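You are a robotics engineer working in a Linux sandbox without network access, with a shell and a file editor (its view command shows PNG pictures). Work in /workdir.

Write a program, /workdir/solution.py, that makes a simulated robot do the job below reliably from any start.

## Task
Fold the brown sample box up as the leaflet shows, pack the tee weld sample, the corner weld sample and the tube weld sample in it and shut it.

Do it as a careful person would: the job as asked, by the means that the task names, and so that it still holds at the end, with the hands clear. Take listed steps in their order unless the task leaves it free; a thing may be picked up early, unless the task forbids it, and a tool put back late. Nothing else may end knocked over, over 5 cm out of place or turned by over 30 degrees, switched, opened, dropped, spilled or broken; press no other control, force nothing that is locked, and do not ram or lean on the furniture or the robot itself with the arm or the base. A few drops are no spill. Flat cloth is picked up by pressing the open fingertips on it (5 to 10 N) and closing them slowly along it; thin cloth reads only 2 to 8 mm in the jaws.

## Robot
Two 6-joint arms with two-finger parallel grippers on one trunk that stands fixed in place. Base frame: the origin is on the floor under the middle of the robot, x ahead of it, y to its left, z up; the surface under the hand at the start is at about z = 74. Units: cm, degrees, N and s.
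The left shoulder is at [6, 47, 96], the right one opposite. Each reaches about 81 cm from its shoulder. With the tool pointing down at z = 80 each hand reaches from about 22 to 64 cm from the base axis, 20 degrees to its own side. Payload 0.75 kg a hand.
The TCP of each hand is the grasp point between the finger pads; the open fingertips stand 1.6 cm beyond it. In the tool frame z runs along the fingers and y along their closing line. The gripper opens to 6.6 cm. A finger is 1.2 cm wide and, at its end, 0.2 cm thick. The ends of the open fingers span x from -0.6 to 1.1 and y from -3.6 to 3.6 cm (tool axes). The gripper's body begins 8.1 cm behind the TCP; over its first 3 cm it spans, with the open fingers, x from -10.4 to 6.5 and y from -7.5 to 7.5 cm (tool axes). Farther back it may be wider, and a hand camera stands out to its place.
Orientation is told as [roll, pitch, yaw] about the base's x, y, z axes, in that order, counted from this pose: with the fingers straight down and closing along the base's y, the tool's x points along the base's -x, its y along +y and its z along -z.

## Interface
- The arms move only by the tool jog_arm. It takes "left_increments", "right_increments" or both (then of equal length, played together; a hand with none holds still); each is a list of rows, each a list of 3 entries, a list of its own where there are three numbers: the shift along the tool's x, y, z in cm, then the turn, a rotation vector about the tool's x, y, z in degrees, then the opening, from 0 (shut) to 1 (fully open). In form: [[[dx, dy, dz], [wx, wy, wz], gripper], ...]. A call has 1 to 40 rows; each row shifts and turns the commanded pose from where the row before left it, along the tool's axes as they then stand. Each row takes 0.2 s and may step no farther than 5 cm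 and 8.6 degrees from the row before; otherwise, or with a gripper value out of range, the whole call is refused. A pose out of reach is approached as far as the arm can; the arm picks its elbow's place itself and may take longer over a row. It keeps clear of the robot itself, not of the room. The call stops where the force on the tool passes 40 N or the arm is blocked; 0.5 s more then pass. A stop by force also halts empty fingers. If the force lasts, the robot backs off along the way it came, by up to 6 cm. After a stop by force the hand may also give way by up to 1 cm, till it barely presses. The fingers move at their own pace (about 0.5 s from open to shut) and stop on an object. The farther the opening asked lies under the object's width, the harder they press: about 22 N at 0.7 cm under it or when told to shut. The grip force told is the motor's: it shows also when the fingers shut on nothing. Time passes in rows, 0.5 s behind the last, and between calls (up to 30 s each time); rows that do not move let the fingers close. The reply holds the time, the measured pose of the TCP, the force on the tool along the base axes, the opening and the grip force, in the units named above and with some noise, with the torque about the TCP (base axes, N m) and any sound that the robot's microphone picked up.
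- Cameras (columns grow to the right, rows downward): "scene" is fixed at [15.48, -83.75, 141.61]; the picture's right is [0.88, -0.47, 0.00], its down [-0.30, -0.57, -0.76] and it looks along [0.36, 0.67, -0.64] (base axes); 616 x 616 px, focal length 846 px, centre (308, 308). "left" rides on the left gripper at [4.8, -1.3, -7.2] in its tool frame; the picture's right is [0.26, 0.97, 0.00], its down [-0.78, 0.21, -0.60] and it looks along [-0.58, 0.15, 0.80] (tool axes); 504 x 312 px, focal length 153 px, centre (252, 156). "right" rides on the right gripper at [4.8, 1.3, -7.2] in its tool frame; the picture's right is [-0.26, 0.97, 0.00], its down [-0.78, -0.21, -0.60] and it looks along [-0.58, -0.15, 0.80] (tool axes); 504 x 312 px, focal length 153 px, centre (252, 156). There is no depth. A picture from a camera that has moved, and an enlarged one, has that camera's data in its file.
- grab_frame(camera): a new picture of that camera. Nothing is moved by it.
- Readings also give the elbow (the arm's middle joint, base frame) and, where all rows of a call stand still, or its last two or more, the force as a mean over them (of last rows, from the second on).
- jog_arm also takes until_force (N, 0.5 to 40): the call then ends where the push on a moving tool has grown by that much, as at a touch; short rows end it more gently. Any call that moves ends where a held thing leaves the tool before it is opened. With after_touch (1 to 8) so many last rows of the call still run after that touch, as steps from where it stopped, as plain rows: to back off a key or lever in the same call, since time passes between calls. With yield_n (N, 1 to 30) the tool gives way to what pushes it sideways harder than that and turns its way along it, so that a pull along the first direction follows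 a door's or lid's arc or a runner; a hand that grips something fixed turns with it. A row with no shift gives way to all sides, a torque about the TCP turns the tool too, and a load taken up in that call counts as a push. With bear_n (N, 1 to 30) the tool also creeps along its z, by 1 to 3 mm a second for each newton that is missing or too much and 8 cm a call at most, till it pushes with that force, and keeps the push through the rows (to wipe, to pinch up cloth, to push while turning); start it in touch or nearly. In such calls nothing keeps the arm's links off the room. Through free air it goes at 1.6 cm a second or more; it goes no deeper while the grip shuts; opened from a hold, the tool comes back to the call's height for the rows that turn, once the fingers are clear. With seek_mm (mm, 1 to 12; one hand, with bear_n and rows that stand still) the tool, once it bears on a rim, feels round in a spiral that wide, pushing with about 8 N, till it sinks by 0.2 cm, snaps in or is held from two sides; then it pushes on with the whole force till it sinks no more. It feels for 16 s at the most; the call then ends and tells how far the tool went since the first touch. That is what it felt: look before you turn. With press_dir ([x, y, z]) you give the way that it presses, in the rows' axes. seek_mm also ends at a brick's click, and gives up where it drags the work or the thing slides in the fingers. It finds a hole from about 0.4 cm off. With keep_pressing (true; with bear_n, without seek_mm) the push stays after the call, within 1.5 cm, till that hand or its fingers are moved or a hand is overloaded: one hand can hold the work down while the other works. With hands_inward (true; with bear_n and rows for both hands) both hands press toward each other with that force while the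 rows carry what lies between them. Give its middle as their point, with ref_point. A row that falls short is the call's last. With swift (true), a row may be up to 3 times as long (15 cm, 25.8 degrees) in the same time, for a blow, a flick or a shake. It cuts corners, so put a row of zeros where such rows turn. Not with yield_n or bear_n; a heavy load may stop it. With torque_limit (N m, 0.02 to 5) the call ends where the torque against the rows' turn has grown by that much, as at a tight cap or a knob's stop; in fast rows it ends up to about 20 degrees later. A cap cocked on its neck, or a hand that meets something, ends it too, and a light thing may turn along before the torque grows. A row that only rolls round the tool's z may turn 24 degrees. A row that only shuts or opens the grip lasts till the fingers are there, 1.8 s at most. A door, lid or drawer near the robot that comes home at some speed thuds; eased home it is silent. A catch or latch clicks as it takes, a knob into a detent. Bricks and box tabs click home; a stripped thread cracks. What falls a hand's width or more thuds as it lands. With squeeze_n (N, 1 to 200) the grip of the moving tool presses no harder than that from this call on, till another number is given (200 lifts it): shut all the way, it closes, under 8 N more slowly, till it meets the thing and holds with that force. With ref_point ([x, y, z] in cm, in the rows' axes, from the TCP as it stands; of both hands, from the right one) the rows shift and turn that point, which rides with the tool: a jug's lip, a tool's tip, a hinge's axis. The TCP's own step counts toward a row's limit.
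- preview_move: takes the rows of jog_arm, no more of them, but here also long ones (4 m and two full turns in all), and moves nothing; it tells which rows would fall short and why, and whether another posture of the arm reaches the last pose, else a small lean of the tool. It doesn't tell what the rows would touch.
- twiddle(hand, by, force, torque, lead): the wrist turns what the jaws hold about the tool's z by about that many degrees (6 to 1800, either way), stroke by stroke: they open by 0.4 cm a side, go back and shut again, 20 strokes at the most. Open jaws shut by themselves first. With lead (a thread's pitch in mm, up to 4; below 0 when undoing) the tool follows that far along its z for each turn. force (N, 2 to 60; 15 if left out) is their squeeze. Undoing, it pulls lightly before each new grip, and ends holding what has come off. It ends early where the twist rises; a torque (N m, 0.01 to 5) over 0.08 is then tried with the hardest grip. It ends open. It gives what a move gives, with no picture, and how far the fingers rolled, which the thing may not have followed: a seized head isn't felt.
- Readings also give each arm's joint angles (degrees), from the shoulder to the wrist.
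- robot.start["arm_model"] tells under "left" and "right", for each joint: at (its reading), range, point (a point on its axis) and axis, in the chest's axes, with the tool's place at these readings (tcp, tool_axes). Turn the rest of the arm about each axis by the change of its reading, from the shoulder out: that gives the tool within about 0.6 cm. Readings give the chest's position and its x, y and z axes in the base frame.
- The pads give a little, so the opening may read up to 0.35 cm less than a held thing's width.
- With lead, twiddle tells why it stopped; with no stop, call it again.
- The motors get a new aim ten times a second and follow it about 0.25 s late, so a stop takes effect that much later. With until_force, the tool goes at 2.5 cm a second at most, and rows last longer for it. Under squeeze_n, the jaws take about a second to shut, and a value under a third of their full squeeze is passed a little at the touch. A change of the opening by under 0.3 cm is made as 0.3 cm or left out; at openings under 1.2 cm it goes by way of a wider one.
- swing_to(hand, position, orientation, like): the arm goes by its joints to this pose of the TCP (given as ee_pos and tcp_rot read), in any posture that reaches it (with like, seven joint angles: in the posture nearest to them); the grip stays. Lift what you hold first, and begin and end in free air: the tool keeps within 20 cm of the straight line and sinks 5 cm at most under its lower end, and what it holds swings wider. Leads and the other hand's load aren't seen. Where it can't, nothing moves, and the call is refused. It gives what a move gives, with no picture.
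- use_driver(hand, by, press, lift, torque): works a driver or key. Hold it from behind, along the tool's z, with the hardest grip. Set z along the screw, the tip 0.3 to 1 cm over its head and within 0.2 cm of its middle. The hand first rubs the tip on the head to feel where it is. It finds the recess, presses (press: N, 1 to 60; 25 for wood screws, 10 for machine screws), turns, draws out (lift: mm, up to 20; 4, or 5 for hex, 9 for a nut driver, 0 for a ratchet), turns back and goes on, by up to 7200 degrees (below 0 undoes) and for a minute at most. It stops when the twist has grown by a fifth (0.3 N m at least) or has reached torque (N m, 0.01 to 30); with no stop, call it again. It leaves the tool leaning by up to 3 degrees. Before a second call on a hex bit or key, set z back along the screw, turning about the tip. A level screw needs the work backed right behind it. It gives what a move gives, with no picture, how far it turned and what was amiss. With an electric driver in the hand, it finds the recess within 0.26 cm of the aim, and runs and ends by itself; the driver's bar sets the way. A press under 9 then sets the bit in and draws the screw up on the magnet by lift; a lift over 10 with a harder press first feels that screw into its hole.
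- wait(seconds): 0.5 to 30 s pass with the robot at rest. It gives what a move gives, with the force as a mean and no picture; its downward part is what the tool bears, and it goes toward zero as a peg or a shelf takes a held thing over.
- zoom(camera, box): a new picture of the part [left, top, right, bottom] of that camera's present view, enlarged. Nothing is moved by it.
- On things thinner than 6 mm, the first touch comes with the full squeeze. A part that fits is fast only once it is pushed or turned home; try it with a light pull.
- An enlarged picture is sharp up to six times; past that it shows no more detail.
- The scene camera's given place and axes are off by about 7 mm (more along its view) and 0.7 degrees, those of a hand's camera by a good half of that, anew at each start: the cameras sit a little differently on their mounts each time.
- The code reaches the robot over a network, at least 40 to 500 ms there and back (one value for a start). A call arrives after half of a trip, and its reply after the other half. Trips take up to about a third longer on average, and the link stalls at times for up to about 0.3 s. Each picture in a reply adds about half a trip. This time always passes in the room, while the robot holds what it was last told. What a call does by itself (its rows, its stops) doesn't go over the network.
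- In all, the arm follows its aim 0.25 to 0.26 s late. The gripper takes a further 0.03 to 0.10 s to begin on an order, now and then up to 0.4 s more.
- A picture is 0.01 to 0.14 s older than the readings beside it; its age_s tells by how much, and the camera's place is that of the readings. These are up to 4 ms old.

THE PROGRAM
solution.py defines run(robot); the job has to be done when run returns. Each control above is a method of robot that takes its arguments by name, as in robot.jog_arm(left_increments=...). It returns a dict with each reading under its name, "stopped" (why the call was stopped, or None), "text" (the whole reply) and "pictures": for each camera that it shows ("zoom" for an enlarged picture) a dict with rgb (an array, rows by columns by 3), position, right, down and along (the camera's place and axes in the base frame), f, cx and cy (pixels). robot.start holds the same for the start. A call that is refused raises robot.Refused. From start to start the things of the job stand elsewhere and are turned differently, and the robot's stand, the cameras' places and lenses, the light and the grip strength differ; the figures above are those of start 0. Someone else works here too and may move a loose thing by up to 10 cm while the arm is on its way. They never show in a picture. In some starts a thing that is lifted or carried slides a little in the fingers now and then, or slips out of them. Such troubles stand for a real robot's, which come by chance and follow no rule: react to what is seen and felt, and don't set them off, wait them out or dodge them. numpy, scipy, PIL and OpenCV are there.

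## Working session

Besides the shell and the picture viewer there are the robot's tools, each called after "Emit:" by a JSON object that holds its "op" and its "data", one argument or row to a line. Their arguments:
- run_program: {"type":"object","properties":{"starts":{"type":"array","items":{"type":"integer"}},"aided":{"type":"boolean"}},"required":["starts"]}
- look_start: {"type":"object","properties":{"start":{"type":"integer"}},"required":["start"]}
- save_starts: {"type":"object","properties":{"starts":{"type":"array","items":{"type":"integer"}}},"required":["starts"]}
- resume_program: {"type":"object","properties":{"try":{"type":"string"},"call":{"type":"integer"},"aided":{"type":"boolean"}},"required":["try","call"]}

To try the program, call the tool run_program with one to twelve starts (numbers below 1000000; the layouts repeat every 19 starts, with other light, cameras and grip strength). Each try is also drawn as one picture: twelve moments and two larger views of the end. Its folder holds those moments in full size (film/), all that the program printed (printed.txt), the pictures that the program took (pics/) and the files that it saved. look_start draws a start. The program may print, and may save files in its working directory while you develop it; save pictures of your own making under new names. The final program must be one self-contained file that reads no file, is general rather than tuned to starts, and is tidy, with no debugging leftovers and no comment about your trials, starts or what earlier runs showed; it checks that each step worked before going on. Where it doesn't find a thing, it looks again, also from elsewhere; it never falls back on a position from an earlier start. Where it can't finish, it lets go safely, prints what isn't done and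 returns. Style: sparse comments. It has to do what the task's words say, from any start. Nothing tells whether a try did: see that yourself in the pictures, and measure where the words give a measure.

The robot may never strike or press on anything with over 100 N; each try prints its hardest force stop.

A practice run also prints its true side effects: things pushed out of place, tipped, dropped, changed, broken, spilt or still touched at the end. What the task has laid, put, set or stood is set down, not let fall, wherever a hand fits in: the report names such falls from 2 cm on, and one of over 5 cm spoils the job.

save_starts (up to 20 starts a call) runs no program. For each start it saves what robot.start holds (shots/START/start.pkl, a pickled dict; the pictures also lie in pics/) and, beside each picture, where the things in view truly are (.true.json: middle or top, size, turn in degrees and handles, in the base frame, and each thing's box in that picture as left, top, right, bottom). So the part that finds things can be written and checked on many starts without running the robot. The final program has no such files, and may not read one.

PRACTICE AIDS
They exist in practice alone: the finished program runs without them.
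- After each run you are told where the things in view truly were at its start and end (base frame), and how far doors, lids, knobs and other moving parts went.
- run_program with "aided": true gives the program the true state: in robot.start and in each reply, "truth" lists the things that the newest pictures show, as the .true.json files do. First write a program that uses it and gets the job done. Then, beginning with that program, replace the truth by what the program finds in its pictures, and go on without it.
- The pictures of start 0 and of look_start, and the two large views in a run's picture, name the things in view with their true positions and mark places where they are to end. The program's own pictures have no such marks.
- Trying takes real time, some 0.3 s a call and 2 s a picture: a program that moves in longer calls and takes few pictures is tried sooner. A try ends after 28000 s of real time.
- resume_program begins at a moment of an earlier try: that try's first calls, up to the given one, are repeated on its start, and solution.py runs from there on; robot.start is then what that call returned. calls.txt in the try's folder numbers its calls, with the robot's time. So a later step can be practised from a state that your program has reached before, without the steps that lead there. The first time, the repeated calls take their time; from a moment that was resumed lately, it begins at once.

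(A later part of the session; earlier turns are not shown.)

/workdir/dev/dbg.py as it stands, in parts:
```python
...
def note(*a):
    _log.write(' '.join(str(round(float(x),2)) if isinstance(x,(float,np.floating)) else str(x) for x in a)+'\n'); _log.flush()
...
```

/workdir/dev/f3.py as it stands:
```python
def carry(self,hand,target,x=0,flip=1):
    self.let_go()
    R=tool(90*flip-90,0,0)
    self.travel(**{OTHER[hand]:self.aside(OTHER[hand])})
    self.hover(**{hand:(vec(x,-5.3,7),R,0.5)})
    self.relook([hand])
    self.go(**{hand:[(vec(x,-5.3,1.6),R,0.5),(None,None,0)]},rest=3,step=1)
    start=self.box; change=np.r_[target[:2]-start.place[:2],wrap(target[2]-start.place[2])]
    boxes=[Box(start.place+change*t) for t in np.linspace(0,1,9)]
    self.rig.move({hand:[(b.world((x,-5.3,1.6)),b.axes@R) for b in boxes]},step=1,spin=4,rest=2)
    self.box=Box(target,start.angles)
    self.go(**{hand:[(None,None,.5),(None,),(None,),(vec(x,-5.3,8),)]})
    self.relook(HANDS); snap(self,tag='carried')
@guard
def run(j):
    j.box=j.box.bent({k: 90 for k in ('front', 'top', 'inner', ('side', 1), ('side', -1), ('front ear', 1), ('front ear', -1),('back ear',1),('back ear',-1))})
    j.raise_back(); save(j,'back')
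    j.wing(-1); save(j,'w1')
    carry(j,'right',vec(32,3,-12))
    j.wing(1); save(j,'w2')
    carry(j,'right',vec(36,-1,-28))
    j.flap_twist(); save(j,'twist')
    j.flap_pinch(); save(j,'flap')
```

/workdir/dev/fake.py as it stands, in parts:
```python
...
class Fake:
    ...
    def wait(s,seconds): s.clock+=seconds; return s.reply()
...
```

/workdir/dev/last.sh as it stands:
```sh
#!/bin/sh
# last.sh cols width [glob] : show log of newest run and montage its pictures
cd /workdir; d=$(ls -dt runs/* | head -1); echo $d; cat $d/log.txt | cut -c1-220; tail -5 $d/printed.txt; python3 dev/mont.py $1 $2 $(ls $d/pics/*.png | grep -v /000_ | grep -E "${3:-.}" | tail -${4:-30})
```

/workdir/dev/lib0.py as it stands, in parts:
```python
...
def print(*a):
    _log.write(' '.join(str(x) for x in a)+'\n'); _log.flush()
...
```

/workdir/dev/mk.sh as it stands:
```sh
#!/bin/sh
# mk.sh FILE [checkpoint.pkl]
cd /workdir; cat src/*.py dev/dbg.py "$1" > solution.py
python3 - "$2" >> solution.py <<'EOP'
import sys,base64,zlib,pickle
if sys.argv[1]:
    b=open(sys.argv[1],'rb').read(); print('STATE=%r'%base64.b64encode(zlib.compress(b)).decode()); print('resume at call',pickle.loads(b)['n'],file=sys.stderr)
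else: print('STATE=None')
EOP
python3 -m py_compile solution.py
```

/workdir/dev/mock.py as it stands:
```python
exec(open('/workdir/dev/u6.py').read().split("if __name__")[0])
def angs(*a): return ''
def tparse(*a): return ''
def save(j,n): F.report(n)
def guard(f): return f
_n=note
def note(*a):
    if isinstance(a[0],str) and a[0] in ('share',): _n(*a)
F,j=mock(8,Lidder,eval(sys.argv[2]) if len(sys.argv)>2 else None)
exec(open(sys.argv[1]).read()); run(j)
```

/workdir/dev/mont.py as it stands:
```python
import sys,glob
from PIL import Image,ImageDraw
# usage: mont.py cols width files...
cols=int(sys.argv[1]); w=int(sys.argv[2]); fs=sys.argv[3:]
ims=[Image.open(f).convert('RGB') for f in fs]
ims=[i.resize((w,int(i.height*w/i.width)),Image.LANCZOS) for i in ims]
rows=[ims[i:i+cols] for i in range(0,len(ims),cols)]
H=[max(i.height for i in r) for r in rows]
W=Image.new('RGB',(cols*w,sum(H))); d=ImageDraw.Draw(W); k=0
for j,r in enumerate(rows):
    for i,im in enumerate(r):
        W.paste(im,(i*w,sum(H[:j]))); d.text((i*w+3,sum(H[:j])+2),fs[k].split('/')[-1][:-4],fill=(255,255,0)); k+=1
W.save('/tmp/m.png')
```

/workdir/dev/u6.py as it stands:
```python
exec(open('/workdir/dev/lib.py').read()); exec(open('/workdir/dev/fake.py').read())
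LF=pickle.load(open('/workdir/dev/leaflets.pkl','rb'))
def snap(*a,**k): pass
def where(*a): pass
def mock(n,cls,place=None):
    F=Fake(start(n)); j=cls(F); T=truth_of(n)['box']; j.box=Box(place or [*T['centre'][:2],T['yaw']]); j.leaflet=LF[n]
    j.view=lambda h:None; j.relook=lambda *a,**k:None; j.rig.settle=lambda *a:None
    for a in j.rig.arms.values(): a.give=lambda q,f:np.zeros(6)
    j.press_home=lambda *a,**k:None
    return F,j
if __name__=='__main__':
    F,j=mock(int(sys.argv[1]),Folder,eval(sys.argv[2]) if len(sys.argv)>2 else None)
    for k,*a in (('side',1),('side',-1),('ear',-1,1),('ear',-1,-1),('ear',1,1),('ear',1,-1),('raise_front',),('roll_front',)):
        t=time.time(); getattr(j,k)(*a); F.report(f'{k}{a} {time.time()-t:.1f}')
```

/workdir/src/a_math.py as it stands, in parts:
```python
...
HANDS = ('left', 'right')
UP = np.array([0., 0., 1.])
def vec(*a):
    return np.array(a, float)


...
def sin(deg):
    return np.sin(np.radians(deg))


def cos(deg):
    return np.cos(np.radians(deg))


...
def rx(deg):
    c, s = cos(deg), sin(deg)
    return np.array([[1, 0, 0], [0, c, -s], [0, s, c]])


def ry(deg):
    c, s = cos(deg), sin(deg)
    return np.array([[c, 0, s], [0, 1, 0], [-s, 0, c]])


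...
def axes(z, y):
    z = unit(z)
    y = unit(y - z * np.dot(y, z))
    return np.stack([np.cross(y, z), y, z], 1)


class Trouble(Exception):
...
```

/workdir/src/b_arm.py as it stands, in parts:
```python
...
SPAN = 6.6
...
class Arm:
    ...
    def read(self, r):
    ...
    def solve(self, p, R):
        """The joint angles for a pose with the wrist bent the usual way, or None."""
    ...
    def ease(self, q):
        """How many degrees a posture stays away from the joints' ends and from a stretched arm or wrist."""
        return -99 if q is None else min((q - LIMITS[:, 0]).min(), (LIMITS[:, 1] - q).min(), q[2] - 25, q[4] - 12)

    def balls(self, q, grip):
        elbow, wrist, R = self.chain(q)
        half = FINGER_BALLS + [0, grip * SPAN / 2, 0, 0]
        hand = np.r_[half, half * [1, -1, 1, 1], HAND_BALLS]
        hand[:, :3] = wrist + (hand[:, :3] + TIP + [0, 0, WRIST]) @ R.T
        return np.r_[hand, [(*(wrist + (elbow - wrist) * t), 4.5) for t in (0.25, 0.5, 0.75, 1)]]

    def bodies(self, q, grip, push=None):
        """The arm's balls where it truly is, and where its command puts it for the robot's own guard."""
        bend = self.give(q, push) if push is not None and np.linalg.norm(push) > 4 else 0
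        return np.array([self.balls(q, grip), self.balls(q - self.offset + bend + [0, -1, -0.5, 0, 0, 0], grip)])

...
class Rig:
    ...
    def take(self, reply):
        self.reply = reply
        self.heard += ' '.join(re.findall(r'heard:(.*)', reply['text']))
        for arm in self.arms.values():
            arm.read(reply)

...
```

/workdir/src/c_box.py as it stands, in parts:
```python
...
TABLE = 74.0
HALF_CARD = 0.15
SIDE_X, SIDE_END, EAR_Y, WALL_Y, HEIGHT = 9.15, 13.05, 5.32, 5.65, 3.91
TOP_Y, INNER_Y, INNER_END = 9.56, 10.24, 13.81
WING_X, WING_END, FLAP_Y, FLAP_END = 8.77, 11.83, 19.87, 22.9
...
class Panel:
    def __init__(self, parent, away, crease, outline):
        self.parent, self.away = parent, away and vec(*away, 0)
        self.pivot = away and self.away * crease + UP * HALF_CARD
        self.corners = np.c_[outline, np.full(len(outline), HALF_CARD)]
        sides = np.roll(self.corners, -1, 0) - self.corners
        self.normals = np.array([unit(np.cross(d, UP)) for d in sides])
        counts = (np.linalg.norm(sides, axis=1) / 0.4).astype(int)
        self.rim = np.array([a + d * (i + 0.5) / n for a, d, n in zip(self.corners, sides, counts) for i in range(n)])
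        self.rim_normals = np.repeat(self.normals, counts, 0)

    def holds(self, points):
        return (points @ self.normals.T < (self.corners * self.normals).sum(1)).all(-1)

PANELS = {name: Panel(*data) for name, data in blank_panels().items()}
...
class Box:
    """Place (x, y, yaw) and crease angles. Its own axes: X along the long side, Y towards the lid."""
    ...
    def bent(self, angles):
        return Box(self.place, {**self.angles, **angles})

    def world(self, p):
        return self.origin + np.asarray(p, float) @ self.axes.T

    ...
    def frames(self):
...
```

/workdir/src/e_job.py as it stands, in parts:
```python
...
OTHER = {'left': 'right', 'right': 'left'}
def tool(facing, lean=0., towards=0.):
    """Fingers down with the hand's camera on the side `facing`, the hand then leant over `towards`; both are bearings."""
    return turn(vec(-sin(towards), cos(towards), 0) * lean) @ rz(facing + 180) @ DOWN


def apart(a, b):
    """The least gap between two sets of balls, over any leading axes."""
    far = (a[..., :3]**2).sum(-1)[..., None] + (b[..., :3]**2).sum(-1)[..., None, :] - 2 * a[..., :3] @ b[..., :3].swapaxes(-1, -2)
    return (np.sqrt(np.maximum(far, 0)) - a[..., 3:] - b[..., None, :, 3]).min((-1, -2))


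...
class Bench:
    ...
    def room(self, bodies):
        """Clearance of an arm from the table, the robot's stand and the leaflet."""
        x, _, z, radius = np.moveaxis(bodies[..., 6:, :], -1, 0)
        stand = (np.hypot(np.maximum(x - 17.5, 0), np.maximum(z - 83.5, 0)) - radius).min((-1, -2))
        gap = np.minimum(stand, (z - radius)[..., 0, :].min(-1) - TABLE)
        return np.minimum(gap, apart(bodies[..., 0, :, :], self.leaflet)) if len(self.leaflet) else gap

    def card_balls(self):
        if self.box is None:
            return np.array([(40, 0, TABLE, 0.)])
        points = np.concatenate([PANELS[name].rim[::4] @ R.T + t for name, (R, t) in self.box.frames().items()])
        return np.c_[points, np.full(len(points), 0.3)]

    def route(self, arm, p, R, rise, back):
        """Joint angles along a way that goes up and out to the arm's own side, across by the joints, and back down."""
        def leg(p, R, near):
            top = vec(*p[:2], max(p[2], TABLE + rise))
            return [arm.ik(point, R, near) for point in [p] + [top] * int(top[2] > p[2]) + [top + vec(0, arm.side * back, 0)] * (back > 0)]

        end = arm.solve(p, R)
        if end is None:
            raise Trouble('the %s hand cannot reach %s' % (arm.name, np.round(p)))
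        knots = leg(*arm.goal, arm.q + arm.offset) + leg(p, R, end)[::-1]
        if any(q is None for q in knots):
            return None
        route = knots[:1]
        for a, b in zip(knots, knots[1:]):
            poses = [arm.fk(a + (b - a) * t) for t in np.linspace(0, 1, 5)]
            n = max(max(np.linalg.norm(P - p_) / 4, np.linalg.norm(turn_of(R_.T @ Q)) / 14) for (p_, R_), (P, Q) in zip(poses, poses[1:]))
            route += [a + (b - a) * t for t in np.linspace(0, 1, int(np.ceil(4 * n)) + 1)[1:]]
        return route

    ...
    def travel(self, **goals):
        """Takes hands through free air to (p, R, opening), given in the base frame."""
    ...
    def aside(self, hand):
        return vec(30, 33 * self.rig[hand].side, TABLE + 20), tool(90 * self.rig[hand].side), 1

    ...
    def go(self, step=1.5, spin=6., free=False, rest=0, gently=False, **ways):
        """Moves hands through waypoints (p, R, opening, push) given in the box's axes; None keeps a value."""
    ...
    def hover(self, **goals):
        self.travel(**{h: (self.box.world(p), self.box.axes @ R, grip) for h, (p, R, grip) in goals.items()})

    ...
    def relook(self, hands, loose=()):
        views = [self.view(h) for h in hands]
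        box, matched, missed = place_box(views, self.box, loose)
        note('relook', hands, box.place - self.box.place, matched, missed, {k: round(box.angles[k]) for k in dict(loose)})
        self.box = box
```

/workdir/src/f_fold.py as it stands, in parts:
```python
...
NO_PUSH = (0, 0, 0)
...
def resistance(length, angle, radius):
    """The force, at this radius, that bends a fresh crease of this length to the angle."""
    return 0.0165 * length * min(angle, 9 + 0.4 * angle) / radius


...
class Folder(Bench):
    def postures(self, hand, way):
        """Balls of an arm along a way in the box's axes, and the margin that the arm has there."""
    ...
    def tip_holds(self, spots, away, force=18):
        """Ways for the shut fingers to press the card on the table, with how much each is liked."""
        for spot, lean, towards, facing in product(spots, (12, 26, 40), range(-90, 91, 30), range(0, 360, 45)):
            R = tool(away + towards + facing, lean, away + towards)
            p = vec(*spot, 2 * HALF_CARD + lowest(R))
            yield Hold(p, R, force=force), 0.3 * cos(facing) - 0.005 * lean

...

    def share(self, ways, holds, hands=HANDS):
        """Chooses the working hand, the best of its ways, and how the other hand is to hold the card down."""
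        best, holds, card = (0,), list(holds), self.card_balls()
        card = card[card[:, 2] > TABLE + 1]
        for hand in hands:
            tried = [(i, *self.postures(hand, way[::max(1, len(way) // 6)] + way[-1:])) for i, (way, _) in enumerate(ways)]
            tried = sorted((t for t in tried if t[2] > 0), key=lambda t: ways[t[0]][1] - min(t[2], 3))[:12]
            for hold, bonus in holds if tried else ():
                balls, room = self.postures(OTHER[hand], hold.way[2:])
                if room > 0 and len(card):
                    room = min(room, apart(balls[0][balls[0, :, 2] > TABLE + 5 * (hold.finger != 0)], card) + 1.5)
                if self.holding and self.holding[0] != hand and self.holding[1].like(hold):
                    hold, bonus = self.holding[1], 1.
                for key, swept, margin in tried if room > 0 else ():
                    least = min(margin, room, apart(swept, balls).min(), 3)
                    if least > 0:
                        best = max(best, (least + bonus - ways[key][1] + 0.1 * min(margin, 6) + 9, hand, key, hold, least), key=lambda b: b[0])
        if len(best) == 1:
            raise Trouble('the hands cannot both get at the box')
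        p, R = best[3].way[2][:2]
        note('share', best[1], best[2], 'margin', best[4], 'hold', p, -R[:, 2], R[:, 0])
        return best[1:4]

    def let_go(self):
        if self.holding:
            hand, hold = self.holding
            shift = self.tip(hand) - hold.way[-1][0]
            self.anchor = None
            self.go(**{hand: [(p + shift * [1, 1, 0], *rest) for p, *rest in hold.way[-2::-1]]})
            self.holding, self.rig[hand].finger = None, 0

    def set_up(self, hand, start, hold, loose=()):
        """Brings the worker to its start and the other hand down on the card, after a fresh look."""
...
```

Emit:
{"op": "resume_program", "data": {
  "try": "062_start8",
  "call": 231,
  "aided": true
}}

```text
start 8: the program ran to its end; ended at 406 s after 19 calls; force stops 1, the hardest at 43 N; side effects: lab box is still touched; lab box flap is still touched; picture: runs/063_start8/film.png
truly, at the start (base frame, cm): brown sample box middle [36.2, -3.8, 74.1], turned -35.0 degrees; tee weld sample middle [39.6, 24.8, 75.0], turned -35.0 degrees; brown sample box inside top [36.3, -3.6, 74.3], turned -35.0 degrees; corner weld sample middle [23.7, 20.0, 75.0], turned 99.0 degrees; tube weld sample middle [62.7, -18.0, 75.0], turned 59.0 degrees; brown sample box right front ear middle [40.7, -16.5, 74.1], turned to -0.0 degrees (shut 90.0, open 0.0); brown sample box right side middle [45.2, -10.2, 74.1], turned to 0.0 degrees (shut 90.0, open 0.0); brown sample box wall top middle [30.4, -11.8, 74.1], turned to -0.0 degrees (shut 90.0, open 0.0); brown sample box front wall middle [31.7, -10.0, 74.1], turned to -0.0 degrees (shut 90.0, open 0.0); brown sample box inner wall middle [29.1, -13.7, 74.1], turned to -0.0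 degrees (shut 90.0, open 0.0); brown sample box right back ear middle [49.6, -4.0, 74.1], turned to 0.0 degrees (shut 90.0, open 0.0); brown sample box left lid wing middle [36.6, 14.3, 74.1], turned to 0.0 degrees (shut 90.0, open 0.0); brown sample box left back ear middle [31.5, 8.8, 74.1], turned to 0.0 degrees (shut 90.0, open 0.0); brown sample box back wall middle [40.6, 2.5, 74.1], turned to -0.0 degrees (shut 90.0, open 0.0); brown sample box left front ear middle [22.6, -3.7, 74.1], turned to -0.0 degrees (shut 90.0, open 0.0); brown sample box left side middle [27.1, 2.7, 74.1], turned to 0.0 degrees (shut 90.0, open 0.0)
truly, at the end (base frame, cm): brown sample box middle [37.1, -3.1, 74.1], turned -34.0 degrees; tee weld sample middle [39.6, 24.8, 75.0], turned -35.0 degrees; brown sample box inside top [37.2, -3.0, 74.3], turned -34.0 degrees; corner weld sample middle [23.7, 20.0, 75.0], turned 99.0 degrees; tube weld sample middle [62.7, -18.0, 75.0], turned 59.0 degrees; brown sample box inner wall middle [34.3, -7.2, 76.3], turned to 99.1 degrees (shut 90.0, open 0.0); brown sample box front wall middle [33.9, -7.8, 76.1], turned to 89.3 degrees (shut 90.0, open 0.0); brown sample box wall top middle [34.1, -7.5, 78.1], turned to 79.7 degrees (shut 90.0, open 0.0); brown sample box lid flap middle [39.0, -0.3, 84.8], turned to 33.3 degrees (shut 90.0, open 0.0); brown sample box right side middle [44.6, -8.2, 76.1], turned to 91.5 degrees (shut 90.0, open 0.0); brown sample box right back ear middle [45.7, -2.6, 76.0], turned to 92.1 degrees (shut 90.0, open 0.0); brown sample box back wall middle [41.3, 3.2, 74.5], turned to 11.1 degrees (shut 90.0, open 0.0); brown sample box lid middle [41.1, 2.8, 79.5], turned to 106.6 degrees (shut 90.0, open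 0.0); brown sample box left side middle [29.5, 2.1, 76.1], turned to 88.6 degrees (shut 90.0, open 0.0); brown sample box right lid wing middle [49.4, -3.0, 79.7], turned to 0.1 degrees (shut 90.0, open 0.0); brown sample box left lid wing middle [32.6, 8.3, 79.7], turned to 0.3 degrees (shut 90.0, open 0.0)
truly, parts that move: brown sample box right front ear turns from 90 (shut) to 0 (open) degrees: -0 at the start, -0 to 89.5 on the way, 89.5 at the end; brown sample box right side turns from 90 (shut) to 0 (open) degrees: 0 at the start, 0 to 91.5 on the way, 91.5 at the end; brown sample box wall top turns from 90 (shut) to 0 (open) degrees: -0 at the start, -0 to 80 on the way, 79.7 at the end; brown sample box front wall turns from 90 (shut) to 0 (open) degrees: -0 at the start, -0 to 89.7 on the way, 89.3 at the end; brown sample box inner wall turns from 90 (shut) to 0 (open) degrees: -0 at the start, -0 to 100.6 on the way, 99.1 at the end; brown sample box right back ear turns from 90 (shut) to 0 (open) degrees: 0 at the start, 0 to 92.2 on the way, 92.1 at the end; brown sample box left lid wing turns from 90 (shut) to 0 (open) degrees: 0 at the start, 0 to 0.4 on the way, 0.3 at the end; brown sample box left back ear turns from 90 (shut) to 0 (open) degrees: 0 at the start, 0 to 81 on the way, 81 at the end
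```

```bash
cd /workdir; dev/last.sh 3 520 zoom
```

```text
runs/063_start8
share left 2 margin 1.12 hold [ 0.   -1.5   0.62] [ 0.64 -0.    0.77] [-0.54  0.71  0.45]
relook ('left', 'right') [-0.28  0.32  0.57] 98 4 {}
table 0.03 0.5 edge [17.44  0.04]
off [17.44  0.69] ls=89 rs=92 rfe=90 lbe=81 rbe=92 fw=89 wt=80 iw=99 bw=1 lid=1 box=[36.2, -1.8]-33
lifted [12.9  10.85] 10.14 ls=89 rs=92 rfe=90 lbe=81 rbe=92 fw=89 wt=80 iw=99 bw=9 lid=39 fl=3 box=[36.2, -1.9]-33
SNAP 246 t=395.3 low ls=89 rs=92 lbe=81 rbe=92 fw=89 wt=80 iw=99 lid=10 fl=1 box=[36.2, -1.9]-33 err [-0.6 -0.4  0.6]
   l [ 0.01 19.98  1.06] want [-0.01 20.13  0.96] F [-9.93  1.28  3.8 ] g 6.59 r [-0.02 -1.41  0.52] want [-0.05 -1.    0.62] F [-1.7   3.42 23.2 ] g 0.0
SNAP 248 t=399.1 lift ls=89 rs=92 lbe=81 rbe=92 fw=89 wt=80 iw=99 bw=11 lid=41 fl=2 box=[36.2, -1.9]-33 err [-0.6 -0.4  0.6]
   l [ 0.15 14.48 10.4 ] want [-0.01 13.71 10.35] F [-1.67  3.56 -4.4 ] g 6.59 r [-0.02 -1.41  0.52] want [-0.06 -0.98  0.62] F [-1.68  2.84 22.1 ] g 0.0
stopped: stopped in row 28 (left hand): the force on the tool passed its limit at 43 N (the readings are from after the stop); the commanded pose is now the measured one
TROUBLE a hand was stopped
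SNAP 250 t=405.3  ls=89 rs=92 lbe=81 rbe=92 fw=89 wt=80 iw=99 bw=11 lid=107 fl=33 box=[37.1, -3.1]-34 err [-1.5  0.8  1.6]
   l [ 1.63 -0.67 12.93] want [ 1.63 -0.67 12.93] F [-6.38  2.59  6.7 ] g 6.59 r [ 1.33 -1.96  0.54] want [ 1.33 -1.96  0.54] F [1.29 0.58 2.6 ] g 0.0
```

View /tmp/m.png

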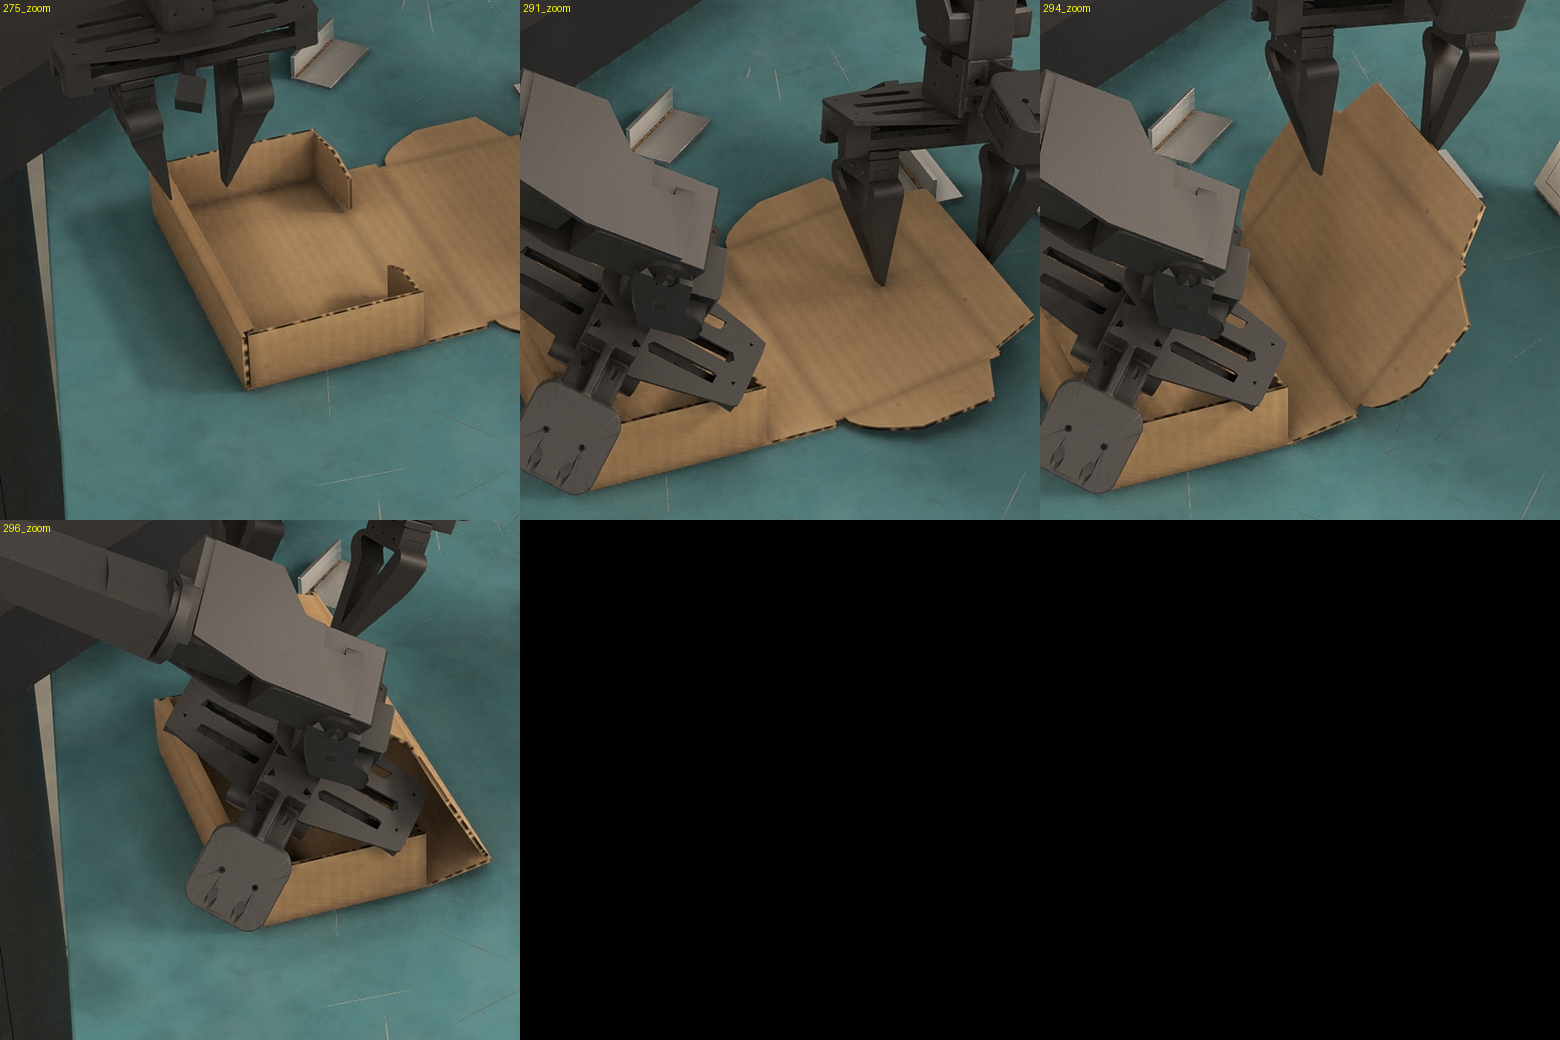

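```bash
cd /workdir
cat > src/g_lid.py <<'EOF'
# ---------------------------------------------------------------- the lid

class Crease:
    """A crease of the lid at a point of the flat blank, in the box's axes."""

    def __init__(self, back, lid, name, at):
        R, t = Box((0, 0, 0), {'back': back, 'lid': lid}).frames()[PANELS[name].parent]
        self.origin = R @ vec(*at, HALF_CARD) + t - UP * TABLE
        self.away, self.inner, self.upward = R @ PANELS[name].away, R[:, 2], R[:, 1]

    def out(self, angle):
        return self.away * cos(angle) + self.inner * sin(angle)

    def grip(self, angle, radius, flip, gap=0.):
        """The jaws lie on both faces of the panel, which is bent by the angle."""
        return self.origin + radius * self.out(angle), axes(-self.out(angle), flip * self.out(angle + 90)), gap / SPAN, NO_PUSH

    def straddle(self, angle, radius, clear, slant, flip):
        """The fingertips stand this far off the outer faces of both panels."""
        half = angle / 2
        back = self.upward * cos(slant) + self.out(half - 90) * sin(slant) if slant < 90 else self.out(half - 90)
        p = self.origin + (radius * sin(half) - clear * cos(half)) * self.out(half + 90)
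        return p, axes(-back, flip * self.out(half)), np.clip(2 * (radius * cos(half) + clear * sin(half)) / SPAN, 0, 1), NO_PUSH


def backed(point, by):
    p, R, *rest = point
    return p - R[:, 2] * by, R, *rest


def tilted(way, tilt):
    return [(p, R @ ry(tilt), *rest) for p, R, *rest in way]


class Lidder(Folder):
    def tray_holds(self, spots=((0, -0.5), (0, 1), (-4, -0.5), (4, -0.5))):
        return self.tip_holds(spots, -90, 11)

    def alone(self, ways):
        """Chooses the hand and the way for a step that needs no second hand."""
        score, hand, i = max((min(margin, 3) - cost if margin > 0 else -99, h, i) for h in HANDS for i, (way, cost) in enumerate(ways)
                             for margin in [self.postures(h, way)[1]])
        if score == -99:
            raise Trouble('neither hand can get at the box')
        note('share', hand, i, score)
        return hand, i

    def rear_way(self, s, flip, lean):
        p, R = vec(s * SIDE_X, 3, 1.3), tool(90 * flip, lean, -90)
        pivot = vec(0, WALL_Y, HALF_CARD)
        return [(pivot + rx(-a) @ (p - pivot) + UP * min(a / 100, 0.15), rx(-a) @ R, 0, NO_PUSH) for a in range(0, 97, 12)]

    def raise_back(self):
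        """Tips the tray up on the back wall, which lies on the table, and sets it down again."""
        kinds = list(product((1, -1), (1, -1), (45, 35, 25)))
        hand, i = self.alone([(self.rear_way(*k), abs(k[2] - 40) / 20) for k in kinds])
        way = self.rear_way(*kinds[i])
        opened = (*way[0][:2], 0.45)
        self.let_go()
        self.travel(**{OTHER[hand]: self.aside(OTHER[hand])})
        self.hover(**{hand: (opened[0] + UP * 6, *opened[1:])})
        self.relook([hand])
        self.go(**{hand: opened}, free=True)
        self.go(**{hand: way[0]}, rest=4)
        snap(self, (0, 5, 3), 15, 'gripped'); where(self, hand)
        self.go(**{hand: way[1:]}, spin=4, rest=25)
        snap(self, (0, 8, 5), 15, 'peak'); where(self, hand)
        self.go(**{hand: way[-2::-1]}, spin=5)
        snap(self, (0, 8, 5), 15, 'down'); where(self, hand)
        self.go(**{hand: opened}, rest=2)
        self.go(**{hand: (opened[0] + UP * 7,)})
        self.box = self.box.bent({'back': 48})
        self.relook(HANDS, {'back': 10, 'lid': 5})
        snap(self, (0, 8, 5), 15, 'rest')

    def wing_way(self, s, flip, slant):
        """Both fingertips push the lid forward, which then bears against them while they turn round the wing's crease."""
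        name, at = ('wing', s), (s * WING_X, 15.6)
        rest, pushed = Crease(self.box.angles['back'], self.box.angles['lid'], name, at), Crease(88, 22, name, at)
        first = pushed.straddle(0, 2.3, 0.65, slant, flip)
        behind = Crease(self.box.angles['back'], self.box.angles['lid'], name, (s * 10.6, 19)).origin + vec(0, 2.5, -2.5)
        come = [(behind + UP * 5, first[1], 0, NO_PUSH), (behind, first[1], 0, NO_PUSH), (first[0] + vec(s * 1.8, 2.5, 0), first[1], 0, NO_PUSH), first]
        fold = [pushed.straddle(a, 2.3, 0.15 + 0.5 * cos(a / 2), slant * (1 - a / 300), flip) for a in (30, 60, 90, 120)]
        fold += [Crease(b, l, name, at).straddle(a, 2.3, clear, slant * 0.5, flip) for b, l, a, clear in ((85, 17, 150, 0.25), (80, 12, 180, 0))]
        undo = [Crease(b, l, name, at).straddle(a, 2.3, clear, slant * 0.6, flip) for b, l, a, clear in ((76, 10, 150, 0.5), (72, 10, 110, 0.8), (66, 8, 90, 1.2))]
        return [come[:2], come[2:], fold[:3], fold[3:], undo + [(undo[-1][0] + vec(s * 5, 0, 2), *undo[-1][1:])]]

    def wing(self, s):
        kinds = list(product((1, -1), (24, 16, 8)))
        hand, i, hold = self.share([(sum(self.wing_way(s, *k), []), (24 - k[1]) / 12) for k in kinds], self.tray_holds())
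        note(kinds[i])
        self.set_up(hand, self.wing_way(s, *kinds[i])[0][0][:3], hold, {'back': 5, 'lid': 5})
        for k, part in enumerate(self.wing_way(s, *kinds[i])):
            self.go(**{hand: part}, step=0.8, rest=2 + 8 * (k == 3))
            snap(self, (s * 8, 8, 8), 10, k); where(self, hand)
        self.box = self.box.bent({('wing', s): 98})
        self.relook(HANDS, {'back': 8, 'lid': 8, ('wing', s): 10})

    def flap_twist_way(self, x, flip, tilt, lean):
        b, l, way = self.box.angles['back'], self.box.angles['lid'], []
        for t in np.linspace(0, 1, 6):
            back, lid = b + (36 - b) * t, l + (0 - l) * t
            way.append(Crease(back, lid, 'flap', (x, FLAP_Y)).grip(70 + (20 + lean) * t - back - lid, 0.9, flip))
        way = tilted(way, tilt)
        opened = (*way[0][:2], 5 / SPAN, NO_PUSH)
        loose = (*way[2][:2], 4 / SPAN, NO_PUSH)
        return [[backed(opened, 5), opened], way, [way[4], way[3], loose, backed(loose, 6)]]

    def flap_twist(self):
        kinds = list(product((0, -3, 3), (1, -1), (0, 15, -15, 30, -30), (50, 42)))
        hand, i, hold = self.share([(sum(self.flap_twist_way(*k), []), abs(k[0]) / 10 + abs(k[2]) / 40 + (50 - k[3]) / 7) for k in kinds], self.tray_holds())
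        note(kinds[i])
        self.set_up(hand, self.flap_twist_way(*kinds[i])[0][0][:3], hold, {'back': 5, 'lid': 5})
        for k, part in enumerate(self.flap_twist_way(*kinds[i])):
            self.go(**{hand: part}, step=0.8, rest=2 + 10 * (k == 1))
            snap(self, (0, 14, 9), 13, k); where(self, hand)
        self.box = self.box.bent({'flap': 52})
        self.relook(HANDS, {'back': 8, 'lid': 8, 'flap': 10})

    def flap_pinch_way(self, x, flip, tilt):
        b, l, f = (self.box.angles[k] for k in ('back', 'lid', 'flap'))
        way = tilted([Crease(back, lid, 'flap', (x, FLAP_Y)).straddle(flap, 2.3, clear, 90, flip) for back, lid, flap, clear in (
            (b, l, 115, 2.2), (62, l + 15, f + 35, 1.6), (80, 40, f, 0.5), (80, 40, 90, 0.15), (78, 37, 120, 0.15), (75, 30, 150, 0.15), (70, 25, 180, 0),
            (70, 25, 150, 0.4), (66, 22, 110, 1), (58, 20, 110, 1.5), (47, 15, 120, 2))], tilt)
        return [[backed(way[0], 5), way[0]], way[1:3], way[3:7], way[7:] + [backed(way[-1], 5)]]

    def flap_pinch(self):
        kinds = list(product((0, -3, 3), (1, -1), (0, 15, -15, 30, -30)))
        hand, i, hold = self.share([(sum(self.flap_pinch_way(*k), []), abs(k[0]) / 10 + abs(k[2]) / 40) for k in kinds], self.tray_holds())
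        note(kinds[i])
        self.set_up(hand, self.flap_pinch_way(*kinds[i])[0][0][:3], hold, {'back': 5, 'lid': 5, 'flap': 5})
        for k, part in enumerate(self.flap_pinch_way(*kinds[i])):
            self.go(**{hand: part}, step=0.8, rest=2 + 10 * (k == 2))
            snap(self, (0, 10, 9), 13, k); where(self, hand)
        self.box = self.box.bent({'flap': 98})
        self.relook(HANDS, {'back': 8, 'lid': 8, 'flap': 10})


EOF
cat > dev/w1.py <<'EOF'
exec(open('/workdir/dev/u6.py').read().split("if __name__")[0])
F,j=mock(int(sys.argv[1]),Lidder,(36,-12,-20))
A={k: 90 for k in ('front', 'top', 'inner', ('side', 1), ('side', -1), ('front ear', 1), ('front ear', -1),('back ear',1),('back ear',-1))}
def best(ways):
    out={}
    for h in HANDS: out[h]=max(j.postures(h,w[::2])[1] for w in ways)
    return max(out.values())
j.box=Box((0,0,0),{**A,'back':48,'lid':5,'flap':52})
W=[[j.rear_way(s,f,l) for s in (1,-1) for f in (1,-1) for l in (45,30)]]+[[sum(j.wing_way(s,f,16),[]) for f in (1,-1)] for s in (1,-1)]
W+=[[sum(j.flap_twist_way(0,f,t,45),[]) for f in (1,-1) for t in (0,20,-20)],[sum(j.flap_pinch_way(0,f,t),[]) for f in (1,-1) for t in (0,20,-20)]]
for yaw in (-15,-35,-55,-75,-90,90,70,50):
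  print('yaw',yaw)
  for x in ((28,32,36,40) if yaw<0 else (36,40,44,48)):
    row=[]
    for y in (-8,-4,0,4,8):
        j.box=Box((x,y,yaw),j.box.angles); row.append(''.join('.' if v<0 else str(int(min(v,9))) for v in map(best,W)))
    print(x,*row)
EOF
time python3 dev/w1.py 8
```

```text
yaw -15
28 ..444 ..467 ..385 .3395 05395
32 ..442 ..455 ..474 .0484 .4494
36 ..343 ..543 0.554 0.575 01564
40 ..144 ..554 0.643 0.662 1.641
yaw -35
28 ..667 ..655 ..674 .2682 04691
32 ..664 ..762 ..761 ..770 .376.
36 ..553 0.760 0.87. 0.86. 0.75.
40 ..431 0.65. 1.87. 1.95. 0.83.
yaw -55
28 .2663 ..673 ..660 ..67. 0369.
32 ..750 ..771 ..77. ..76. ..77.
36 1.63. 1.75. 1.86. ..96. ..75.
40 ..4.. 0.63. 1.74. 1.86. ..53.
yaw -75
28 .65.. .474. .375. ..74. ..64.
32 .44.. .25.. 0.73. 1.74. ..62.
36 .21.. ..4.. ..5.. 0.61. 0.73.
40 ..... ..... ..3.. ..4.. ..5..
yaw -90
28 0521. 0642. .66.. 0462. 0251.
32 .6.1. .62.. .44.. .25.. ..61.
36 .5... .3... .11.. ..3.. ..5..
40 .2... ..... ..... ..... ..2..
yaw 90
36 .558. .667. .665. .667. .558.
40 1347. 0556. .665. 0556. 1437.
44 ..46. .355. .555. .535. .4.6.
48 0.55. ..54. .335. .5.4. 05.5.
yaw 70
36 .358. .556. .456. .357. 0257.
40 ..67. .367. .467. .366. .247.
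44 1.87. 1.87. .376. .355. .337.
48 1.86. ..76. ..54. .234. .3.6.
yaw 50
36 ..55. .255. .356. .355. .255.
40 ..56. ..56. .255. .3450 .3460
44 1.87. 1.850 0.651 .2352 .4263
48 1.871 1.74. ..531 ..242 ...63
real	0m8.737s
user	0m8.584s
sys	0m0.156s
```

```bash
cd /workdir; cat > dev/w3.py <<'EOF'
exec(open('/workdir/dev/u6.py').read().split("if __name__")[0])
F,j=mock(8,Lidder,eval(sys.argv[1]))
for h in HANDS:
  for s in (1,-1):
    for f in (1,-1):
      for l in (45,30):
        out=[]
        for p,R,g,_ in j.rear_way(s,f,l)[::2]:
            a=j.rig[h]; q=a.solve(j.box.world(p),j.box.axes@R)
            out.append('   far    ' if q is None else '%4.0f/%4.1f '%(a.ease(q),j.room(a.bodies(q,0))))
        print(h[0],s,f,l,*out)
EOF
python3 dev/w3.py "(36,-2,-33)"
```

```text
l 1 1 45    far        far        far        far        far    
l 1 1 30    far        far        far        far        far    
l 1 -1 45    far        far        far        far        far    
l 1 -1 30    far        far        far        far        far    
l -1 1 45    3/ 0.5    21/ 3.0    31/ 7.5    33/ 7.5    26/ 3.2 
l -1 1 30   14/ 1.6    27/ 5.8    33/ 8.6    30/ 5.2    19/ 0.5 
l -1 -1 45    5/ 0.8    22/ 4.6    32/ 7.9    33/ 7.8    25/ 1.2 
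l -1 -1 30   15/ 2.6    28/ 6.3    33/ 9.1    29/ 4.0    18/-3.0 
r 1 1 45   -0/ 1.3     7/ 8.4    -4/10.2     far        far    
r 1 1 30    7/ 5.2     2/10.2     far        far        far    
r 1 -1 45   -1/ 2.8    22/ 7.6     far        far        far    
r 1 -1 30    9/ 5.2    11/ 9.3     far        far        far    
r -1 1 45   -1/ 0.5     5/ 3.0    -1/ 7.5     far        far    
r -1 1 30    6/ 1.6     0/ 5.8     far        far        far    
r -1 -1 45   -2/ 0.8    22/ 4.6     far        far        far    
r -1 -1 30    8/ 2.6    12/ 6.3     far        far        far    
```

```bash
cd /workdir; python3 - <<'EOF'
p='src/g_lid.py'; s=open(p).read()
s=s.replace("(45, 35, 25)))","(40, 35, 30)))").replace("vec(s * SIDE_X, 3, 1.3)","vec(s * SIDE_X, 3, 1.6)")
a=s.index("        b, l, f = (self.box.angles[k] for k in ('back', 'lid', 'flap'))"); b=s.index("    def flap_pinch(self)")
s=s[:a]+'''        b, l, f = (self.box.angles[k] for k in ('back', 'lid', 'flap'))
        way = tilted([Crease(back, lid, 'flap', (x, FLAP_Y)).straddle(flap, 2.3, clear, 90, flip) for back, lid, flap, clear in (
            (82, 42, f, 0.5), (82, 42, 90, 0.15), (80, 38, 120, 0.15), (76, 30, 150, 0.15), (72, 25, 180, 0),
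            (70, 25, 150, 0.4), (66, 22, 130, 1.5))], tilt)
        over = [(Crease(back, lid, 'flap', (x, FLAP_Y)).origin + vec(0, y, z), way[0][1], 1, NO_PUSH)
                for back, lid, y, z in ((b, l, 0.2, 5), (b, l, 0.2, -0.6), (66, l + 15, -1.5, -0.3))]
        leave = [(Crease(52, 15, 'flap', (x, FLAP_Y)).origin + vec(0, -1, z), way[-1][1], 1, NO_PUSH) for z in (-0.5, 5)]
        return [over[:2], over[2:] + way[:1], way[1:5], way[5:] + leave]

'''+s[b:]
s=s.rstrip()+'''

    def shut_way(self, x, facing, tilt):
        """The shut fingertips push the lid close to its crease, which brings the back wall up first, and end on its front edge."""
        b, l = self.box.angles['back'], self.box.angles['lid']
        behind = Crease(b, l, 'flap', (x, FLAP_Y)).origin[1] + 2.5
        R = [tool(facing, lean, 90) @ ry(tilt) for lean in (20, 10, 0)]
        way = [(vec(x, behind + 2, 16), R[0], 0, NO_PUSH), (vec(x, behind, 7), R[0], 0, NO_PUSH)]
        for back, lid, radius, k in ((70, 15, 3.2, 0), (88, 22, 3.2, 0), (90, 40, 3.2, 0), (90, 58, 3.5, 1), (90, 72, 4.5, 1), (90, 82, 6.5, 2), (90, 90, 9, 2)):
            crease = Crease(back, lid, 'flap', (x, TOP_Y + radius))
            way.append((crease.origin - crease.inner * 0.3, R[k], 0, -crease.inner * -resistance(17.5, lid, radius)))
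        return way

    def shut(self):
        kinds = list(product((0,), (0, 180), (0, 15, -15, 30, -30)))
        hand, i = self.alone([(self.shut_way(*k), abs(k[2]) / 40) for k in kinds])
        way = self.shut_way(*kinds[i])
        other = OTHER[hand]
        self.let_go()
        R = max((tool(f, 35, t) for f in range(0, 360, 45) for t in (-120, -90, -60)), key=lambda R: self.postures(other, [(vec(0, -6.3, 1), R, 0)])[1])
        self.hover(**{hand: way[0][:3], other: (vec(0, -8, 6), R, 0)})
        self.relook(HANDS, {'back': 5, 'lid': 5})
        self.go(**{other: [(vec(0, -7.5, 1),), (vec(0, -6.2, 1),)]})
        self.rig.heard = ''
        for k, part in enumerate([way[1:3], way[3:5], way[5:6], way[6:7], way[7:8], way[8:]]):
            self.go(**{hand: part}, step=0.6, rest=2)
            snap(self, (0, 3, 5), 13, k); where(self, hand)
        for force in (6, 12, 20, 28):
            self.go(**{hand: (None, None, None, (0, 0, -force))}, rest=5)
            snap(self, (0, 3, 5), 13, force); where(self, hand)
            if 'click' in self.rig.heard:
                break
        self.go(**{hand: [(None, None, None, NO_PUSH), (way[-1][0] + UP * 12,)], other: (vec(0, -9, 6),)})
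        for _ in range(3):
            snap(self, (0, 3, 5), 13, 'after')
            self.rig.take(self.robot.wait(seconds=10))


'''
open(p,'w').write(s)
p='dev/f3.py'; s=open(p).read()
s=s[:s.index("    j.raise_back()")]+'''    j.raise_back(); save(j,'back')
    carry(j,'right',vec(32,7,-17)); save(j,'placed')
    j.wing(-1); save(j,'w1')
    j.wing(1); save(j,'w2')
    j.flap_twist(); save(j,'twist')
    j.flap_pinch(); save(j,'flap')
    j.shut()
'''
open(p,'w').write(s)
EOF
time python3 dev/mock.py dev/f3.py "(36,-2,-33)"; dev/mk.sh dev/f3.py runs/062_start8/ck_carried.pkl
```

```text
share left 7 1.0050685098537917
back           t=29 apart/easeL/easeR/lowL/lowR [14.5 10.9 41.7  1.8 27.8]
placed         t=43 apart/easeL/easeR/lowL/lowR [14.8 26.4 15.9 15.9  8.8]
share left 3 margin 2.3383680851552135 hold [0.   1.   0.39] [ 0.22 -0.38  0.9 ] [-0.87 -0.5   0.  ]
w1             t=69 apart/easeL/easeR/lowL/lowR [ 1.3 13.5 13.2 14.4  5.7]
share left 3 margin 2.6093557413241513 hold [-4.  -0.5  0.4] [ 0.   -0.21  0.98] [-0.   -0.98 -0.21]
w2             t=97 apart/easeL/easeR/lowL/lowR [ 2.7 11.1 12.6 15.   5.4]
share left 52 margin 2.1626651529593435 hold [-4.  -0.5  0.4] [ 0.   -0.21  0.98] [-0.   -0.98 -0.21]
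twist          t=112 apart/easeL/easeR/lowL/lowR [ 0.9 15.2 13.9  9.3  7. ]
share left 25 margin 1.5217228756031096 hold [-4.   -0.5   0.34] [-0.1  -0.18  0.98] [ 0.87 -0.5  -0.  ]
flap           t=138 apart/easeL/easeR/lowL/lowR [ 1.2 29.4 11.5 13.9  6.5]
share left 5 3.0
real	0m5.979s
user	0m6.004s
sys	0m0.116s
resume at call 231
```

```bash
cd /workdir; python3 - <<'EOF'
p='src/e_job.py'; s=open(p).read()
a=s.index("    def card_balls(self)"); b=s.index("    def route(self")
s=s[:a]+'''    def card_balls(self, angles=()):
        if self.box is None:
            return np.array([(40, 0, TABLE, 0.)])
        points = np.concatenate([PANELS[name].spots @ R.T + t for name, (R, t) in self.box.bent(dict(angles)).frames().items()])
        return np.c_[points, np.full(len(points), 0.3)]

'''+s[b:]
open(p,'w').write(s)
p='src/c_box.py'; s=open(p).read()
s=s.replace('''        self.rim_normals = np.repeat(self.normals, counts, 0)
''','''        self.rim_normals = np.repeat(self.normals, counts, 0)
        middle = self.corners.mean(0)
        self.spots = np.r_[self.rim[::4], (self.rim[::10] + middle) / 2, [middle]]
''')
open(p,'w').write(s)
p='src/f_fold.py'; s=open(p).read()
s=s.replace("def share(self, ways, holds, hands=HANDS):","def share(self, ways, holds, folded=()):")
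s=s.replace("(0,), list(holds), self.card_balls()","(0,), list(holds), np.r_[self.card_balls(), self.card_balls(folded)]")
s=s.replace("        for hand in hands:\n            tried","        for hand in HANDS:\n            tried")
s=s.replace("apart(balls[0][balls[0, :, 2] > TABLE + 5 * (hold.finger != 0)], card) + 1.5)","apart(balls[0][balls[0, :, 2] > TABLE + 5 * (hold.finger != 0)], card) + 1.5,\n                               apart(balls[0], high) - 0.5)")
s=s.replace("        card = card[card[:, 2] > TABLE + 1]\n","        card, high = (np.r_[card[card[:, 2] > TABLE + z], [(0, 0, 0, 0)]] for z in (1, 6))\n")
s=s.replace("if room > 0 and len(card):","if room > 0:")
open(p,'w').write(s)
p='src/g_lid.py'; s=open(p).read()
s=s.replace("(24 - k[1]) / 12) for k in kinds], self.tray_holds())","(24 - k[1]) / 12) for k in kinds], self.tray_holds(), {'back': 88, 'lid': 25})")
s=s.replace("abs(k[0]) / 10 + abs(k[2]) / 40) for k in kinds], self.tray_holds())","abs(k[0]) / 10 + abs(k[2]) / 40) for k in kinds], self.tray_holds(), {'back': 82, 'lid': 42})")
open(p,'w').write(s)
EOF
time python3 dev/mock.py dev/f3.py "(36,-2,-33)"; dev/mk.sh dev/f3.py runs/062_start8/ck_carried.pkl
```

```text
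share left 7 1.0050685098537917
back           t=29 apart/easeL/easeR/lowL/lowR [14.5 10.9 41.7  1.8 27.8]
placed         t=43 apart/easeL/easeR/lowL/lowR [14.8 26.4 15.9 15.9  8.8]
share left 3 margin 1.111846590955475 hold [0.   1.   0.62] [ 0.32 -0.56  0.77] [-0.38  0.66  0.64]
w1             t=70 apart/easeL/easeR/lowL/lowR [ 5.4 13.4 16.1 14.4  2.2]
share left 0 margin 0.2915436713788777 hold [0.   1.   0.62] [ 0.32 -0.56  0.77] [-0.38  0.66  0.64]
w2             t=92 apart/easeL/easeR/lowL/lowR [-0.4  8.9 16.1 14.4  2.2]
share left 50 margin 2.558075641109312 hold [-4.  -0.5  0.4] [-0.18 -0.1   0.98] [-0.95  0.27 -0.15]
twist          t=114 apart/easeL/easeR/lowL/lowR [ 1.3 20.2 10.8  9.7  1.7]Traceback (most recent call last):
  File "/workdir/dev/mock.py", line 10, in <module>
    exec(open(sys.argv[1]).read()); run(j)
                                    ~~~^^^
  File "<string>", line 22, in run
  File "/workdir/src/g_lid.py", line 132, in flap_pinch
    hand, i, hold = self.share([(sum(self.flap_pinch_way(*k), []), abs(k[0]) / 10 + abs(k[2]) / 40) for k in kinds], self.tray_holds(), {'back': 82, 'lid': 42})
                    ~~~~~~~~~~^^^^^^^^^^^^^^^^^^^^^^^^^^^^^^^^^^^^^^^^^^^^^^^^^^^^^^^^^^^^^^^^^^^^^^^^^^^^^^^^^^^^^^^^^^^^^^^^^^^^^^^^^^^^^^^^^^^^^^^^^^^^^^^^^^
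  File "/workdir/src/f_fold.py", line 110, in share
    raise Trouble('the hands cannot both get at the box')
Trouble: the hands cannot both get at the box

real	0m5.585s
user	0m5.598s
sys	0m0.148s
resume at call 231
```

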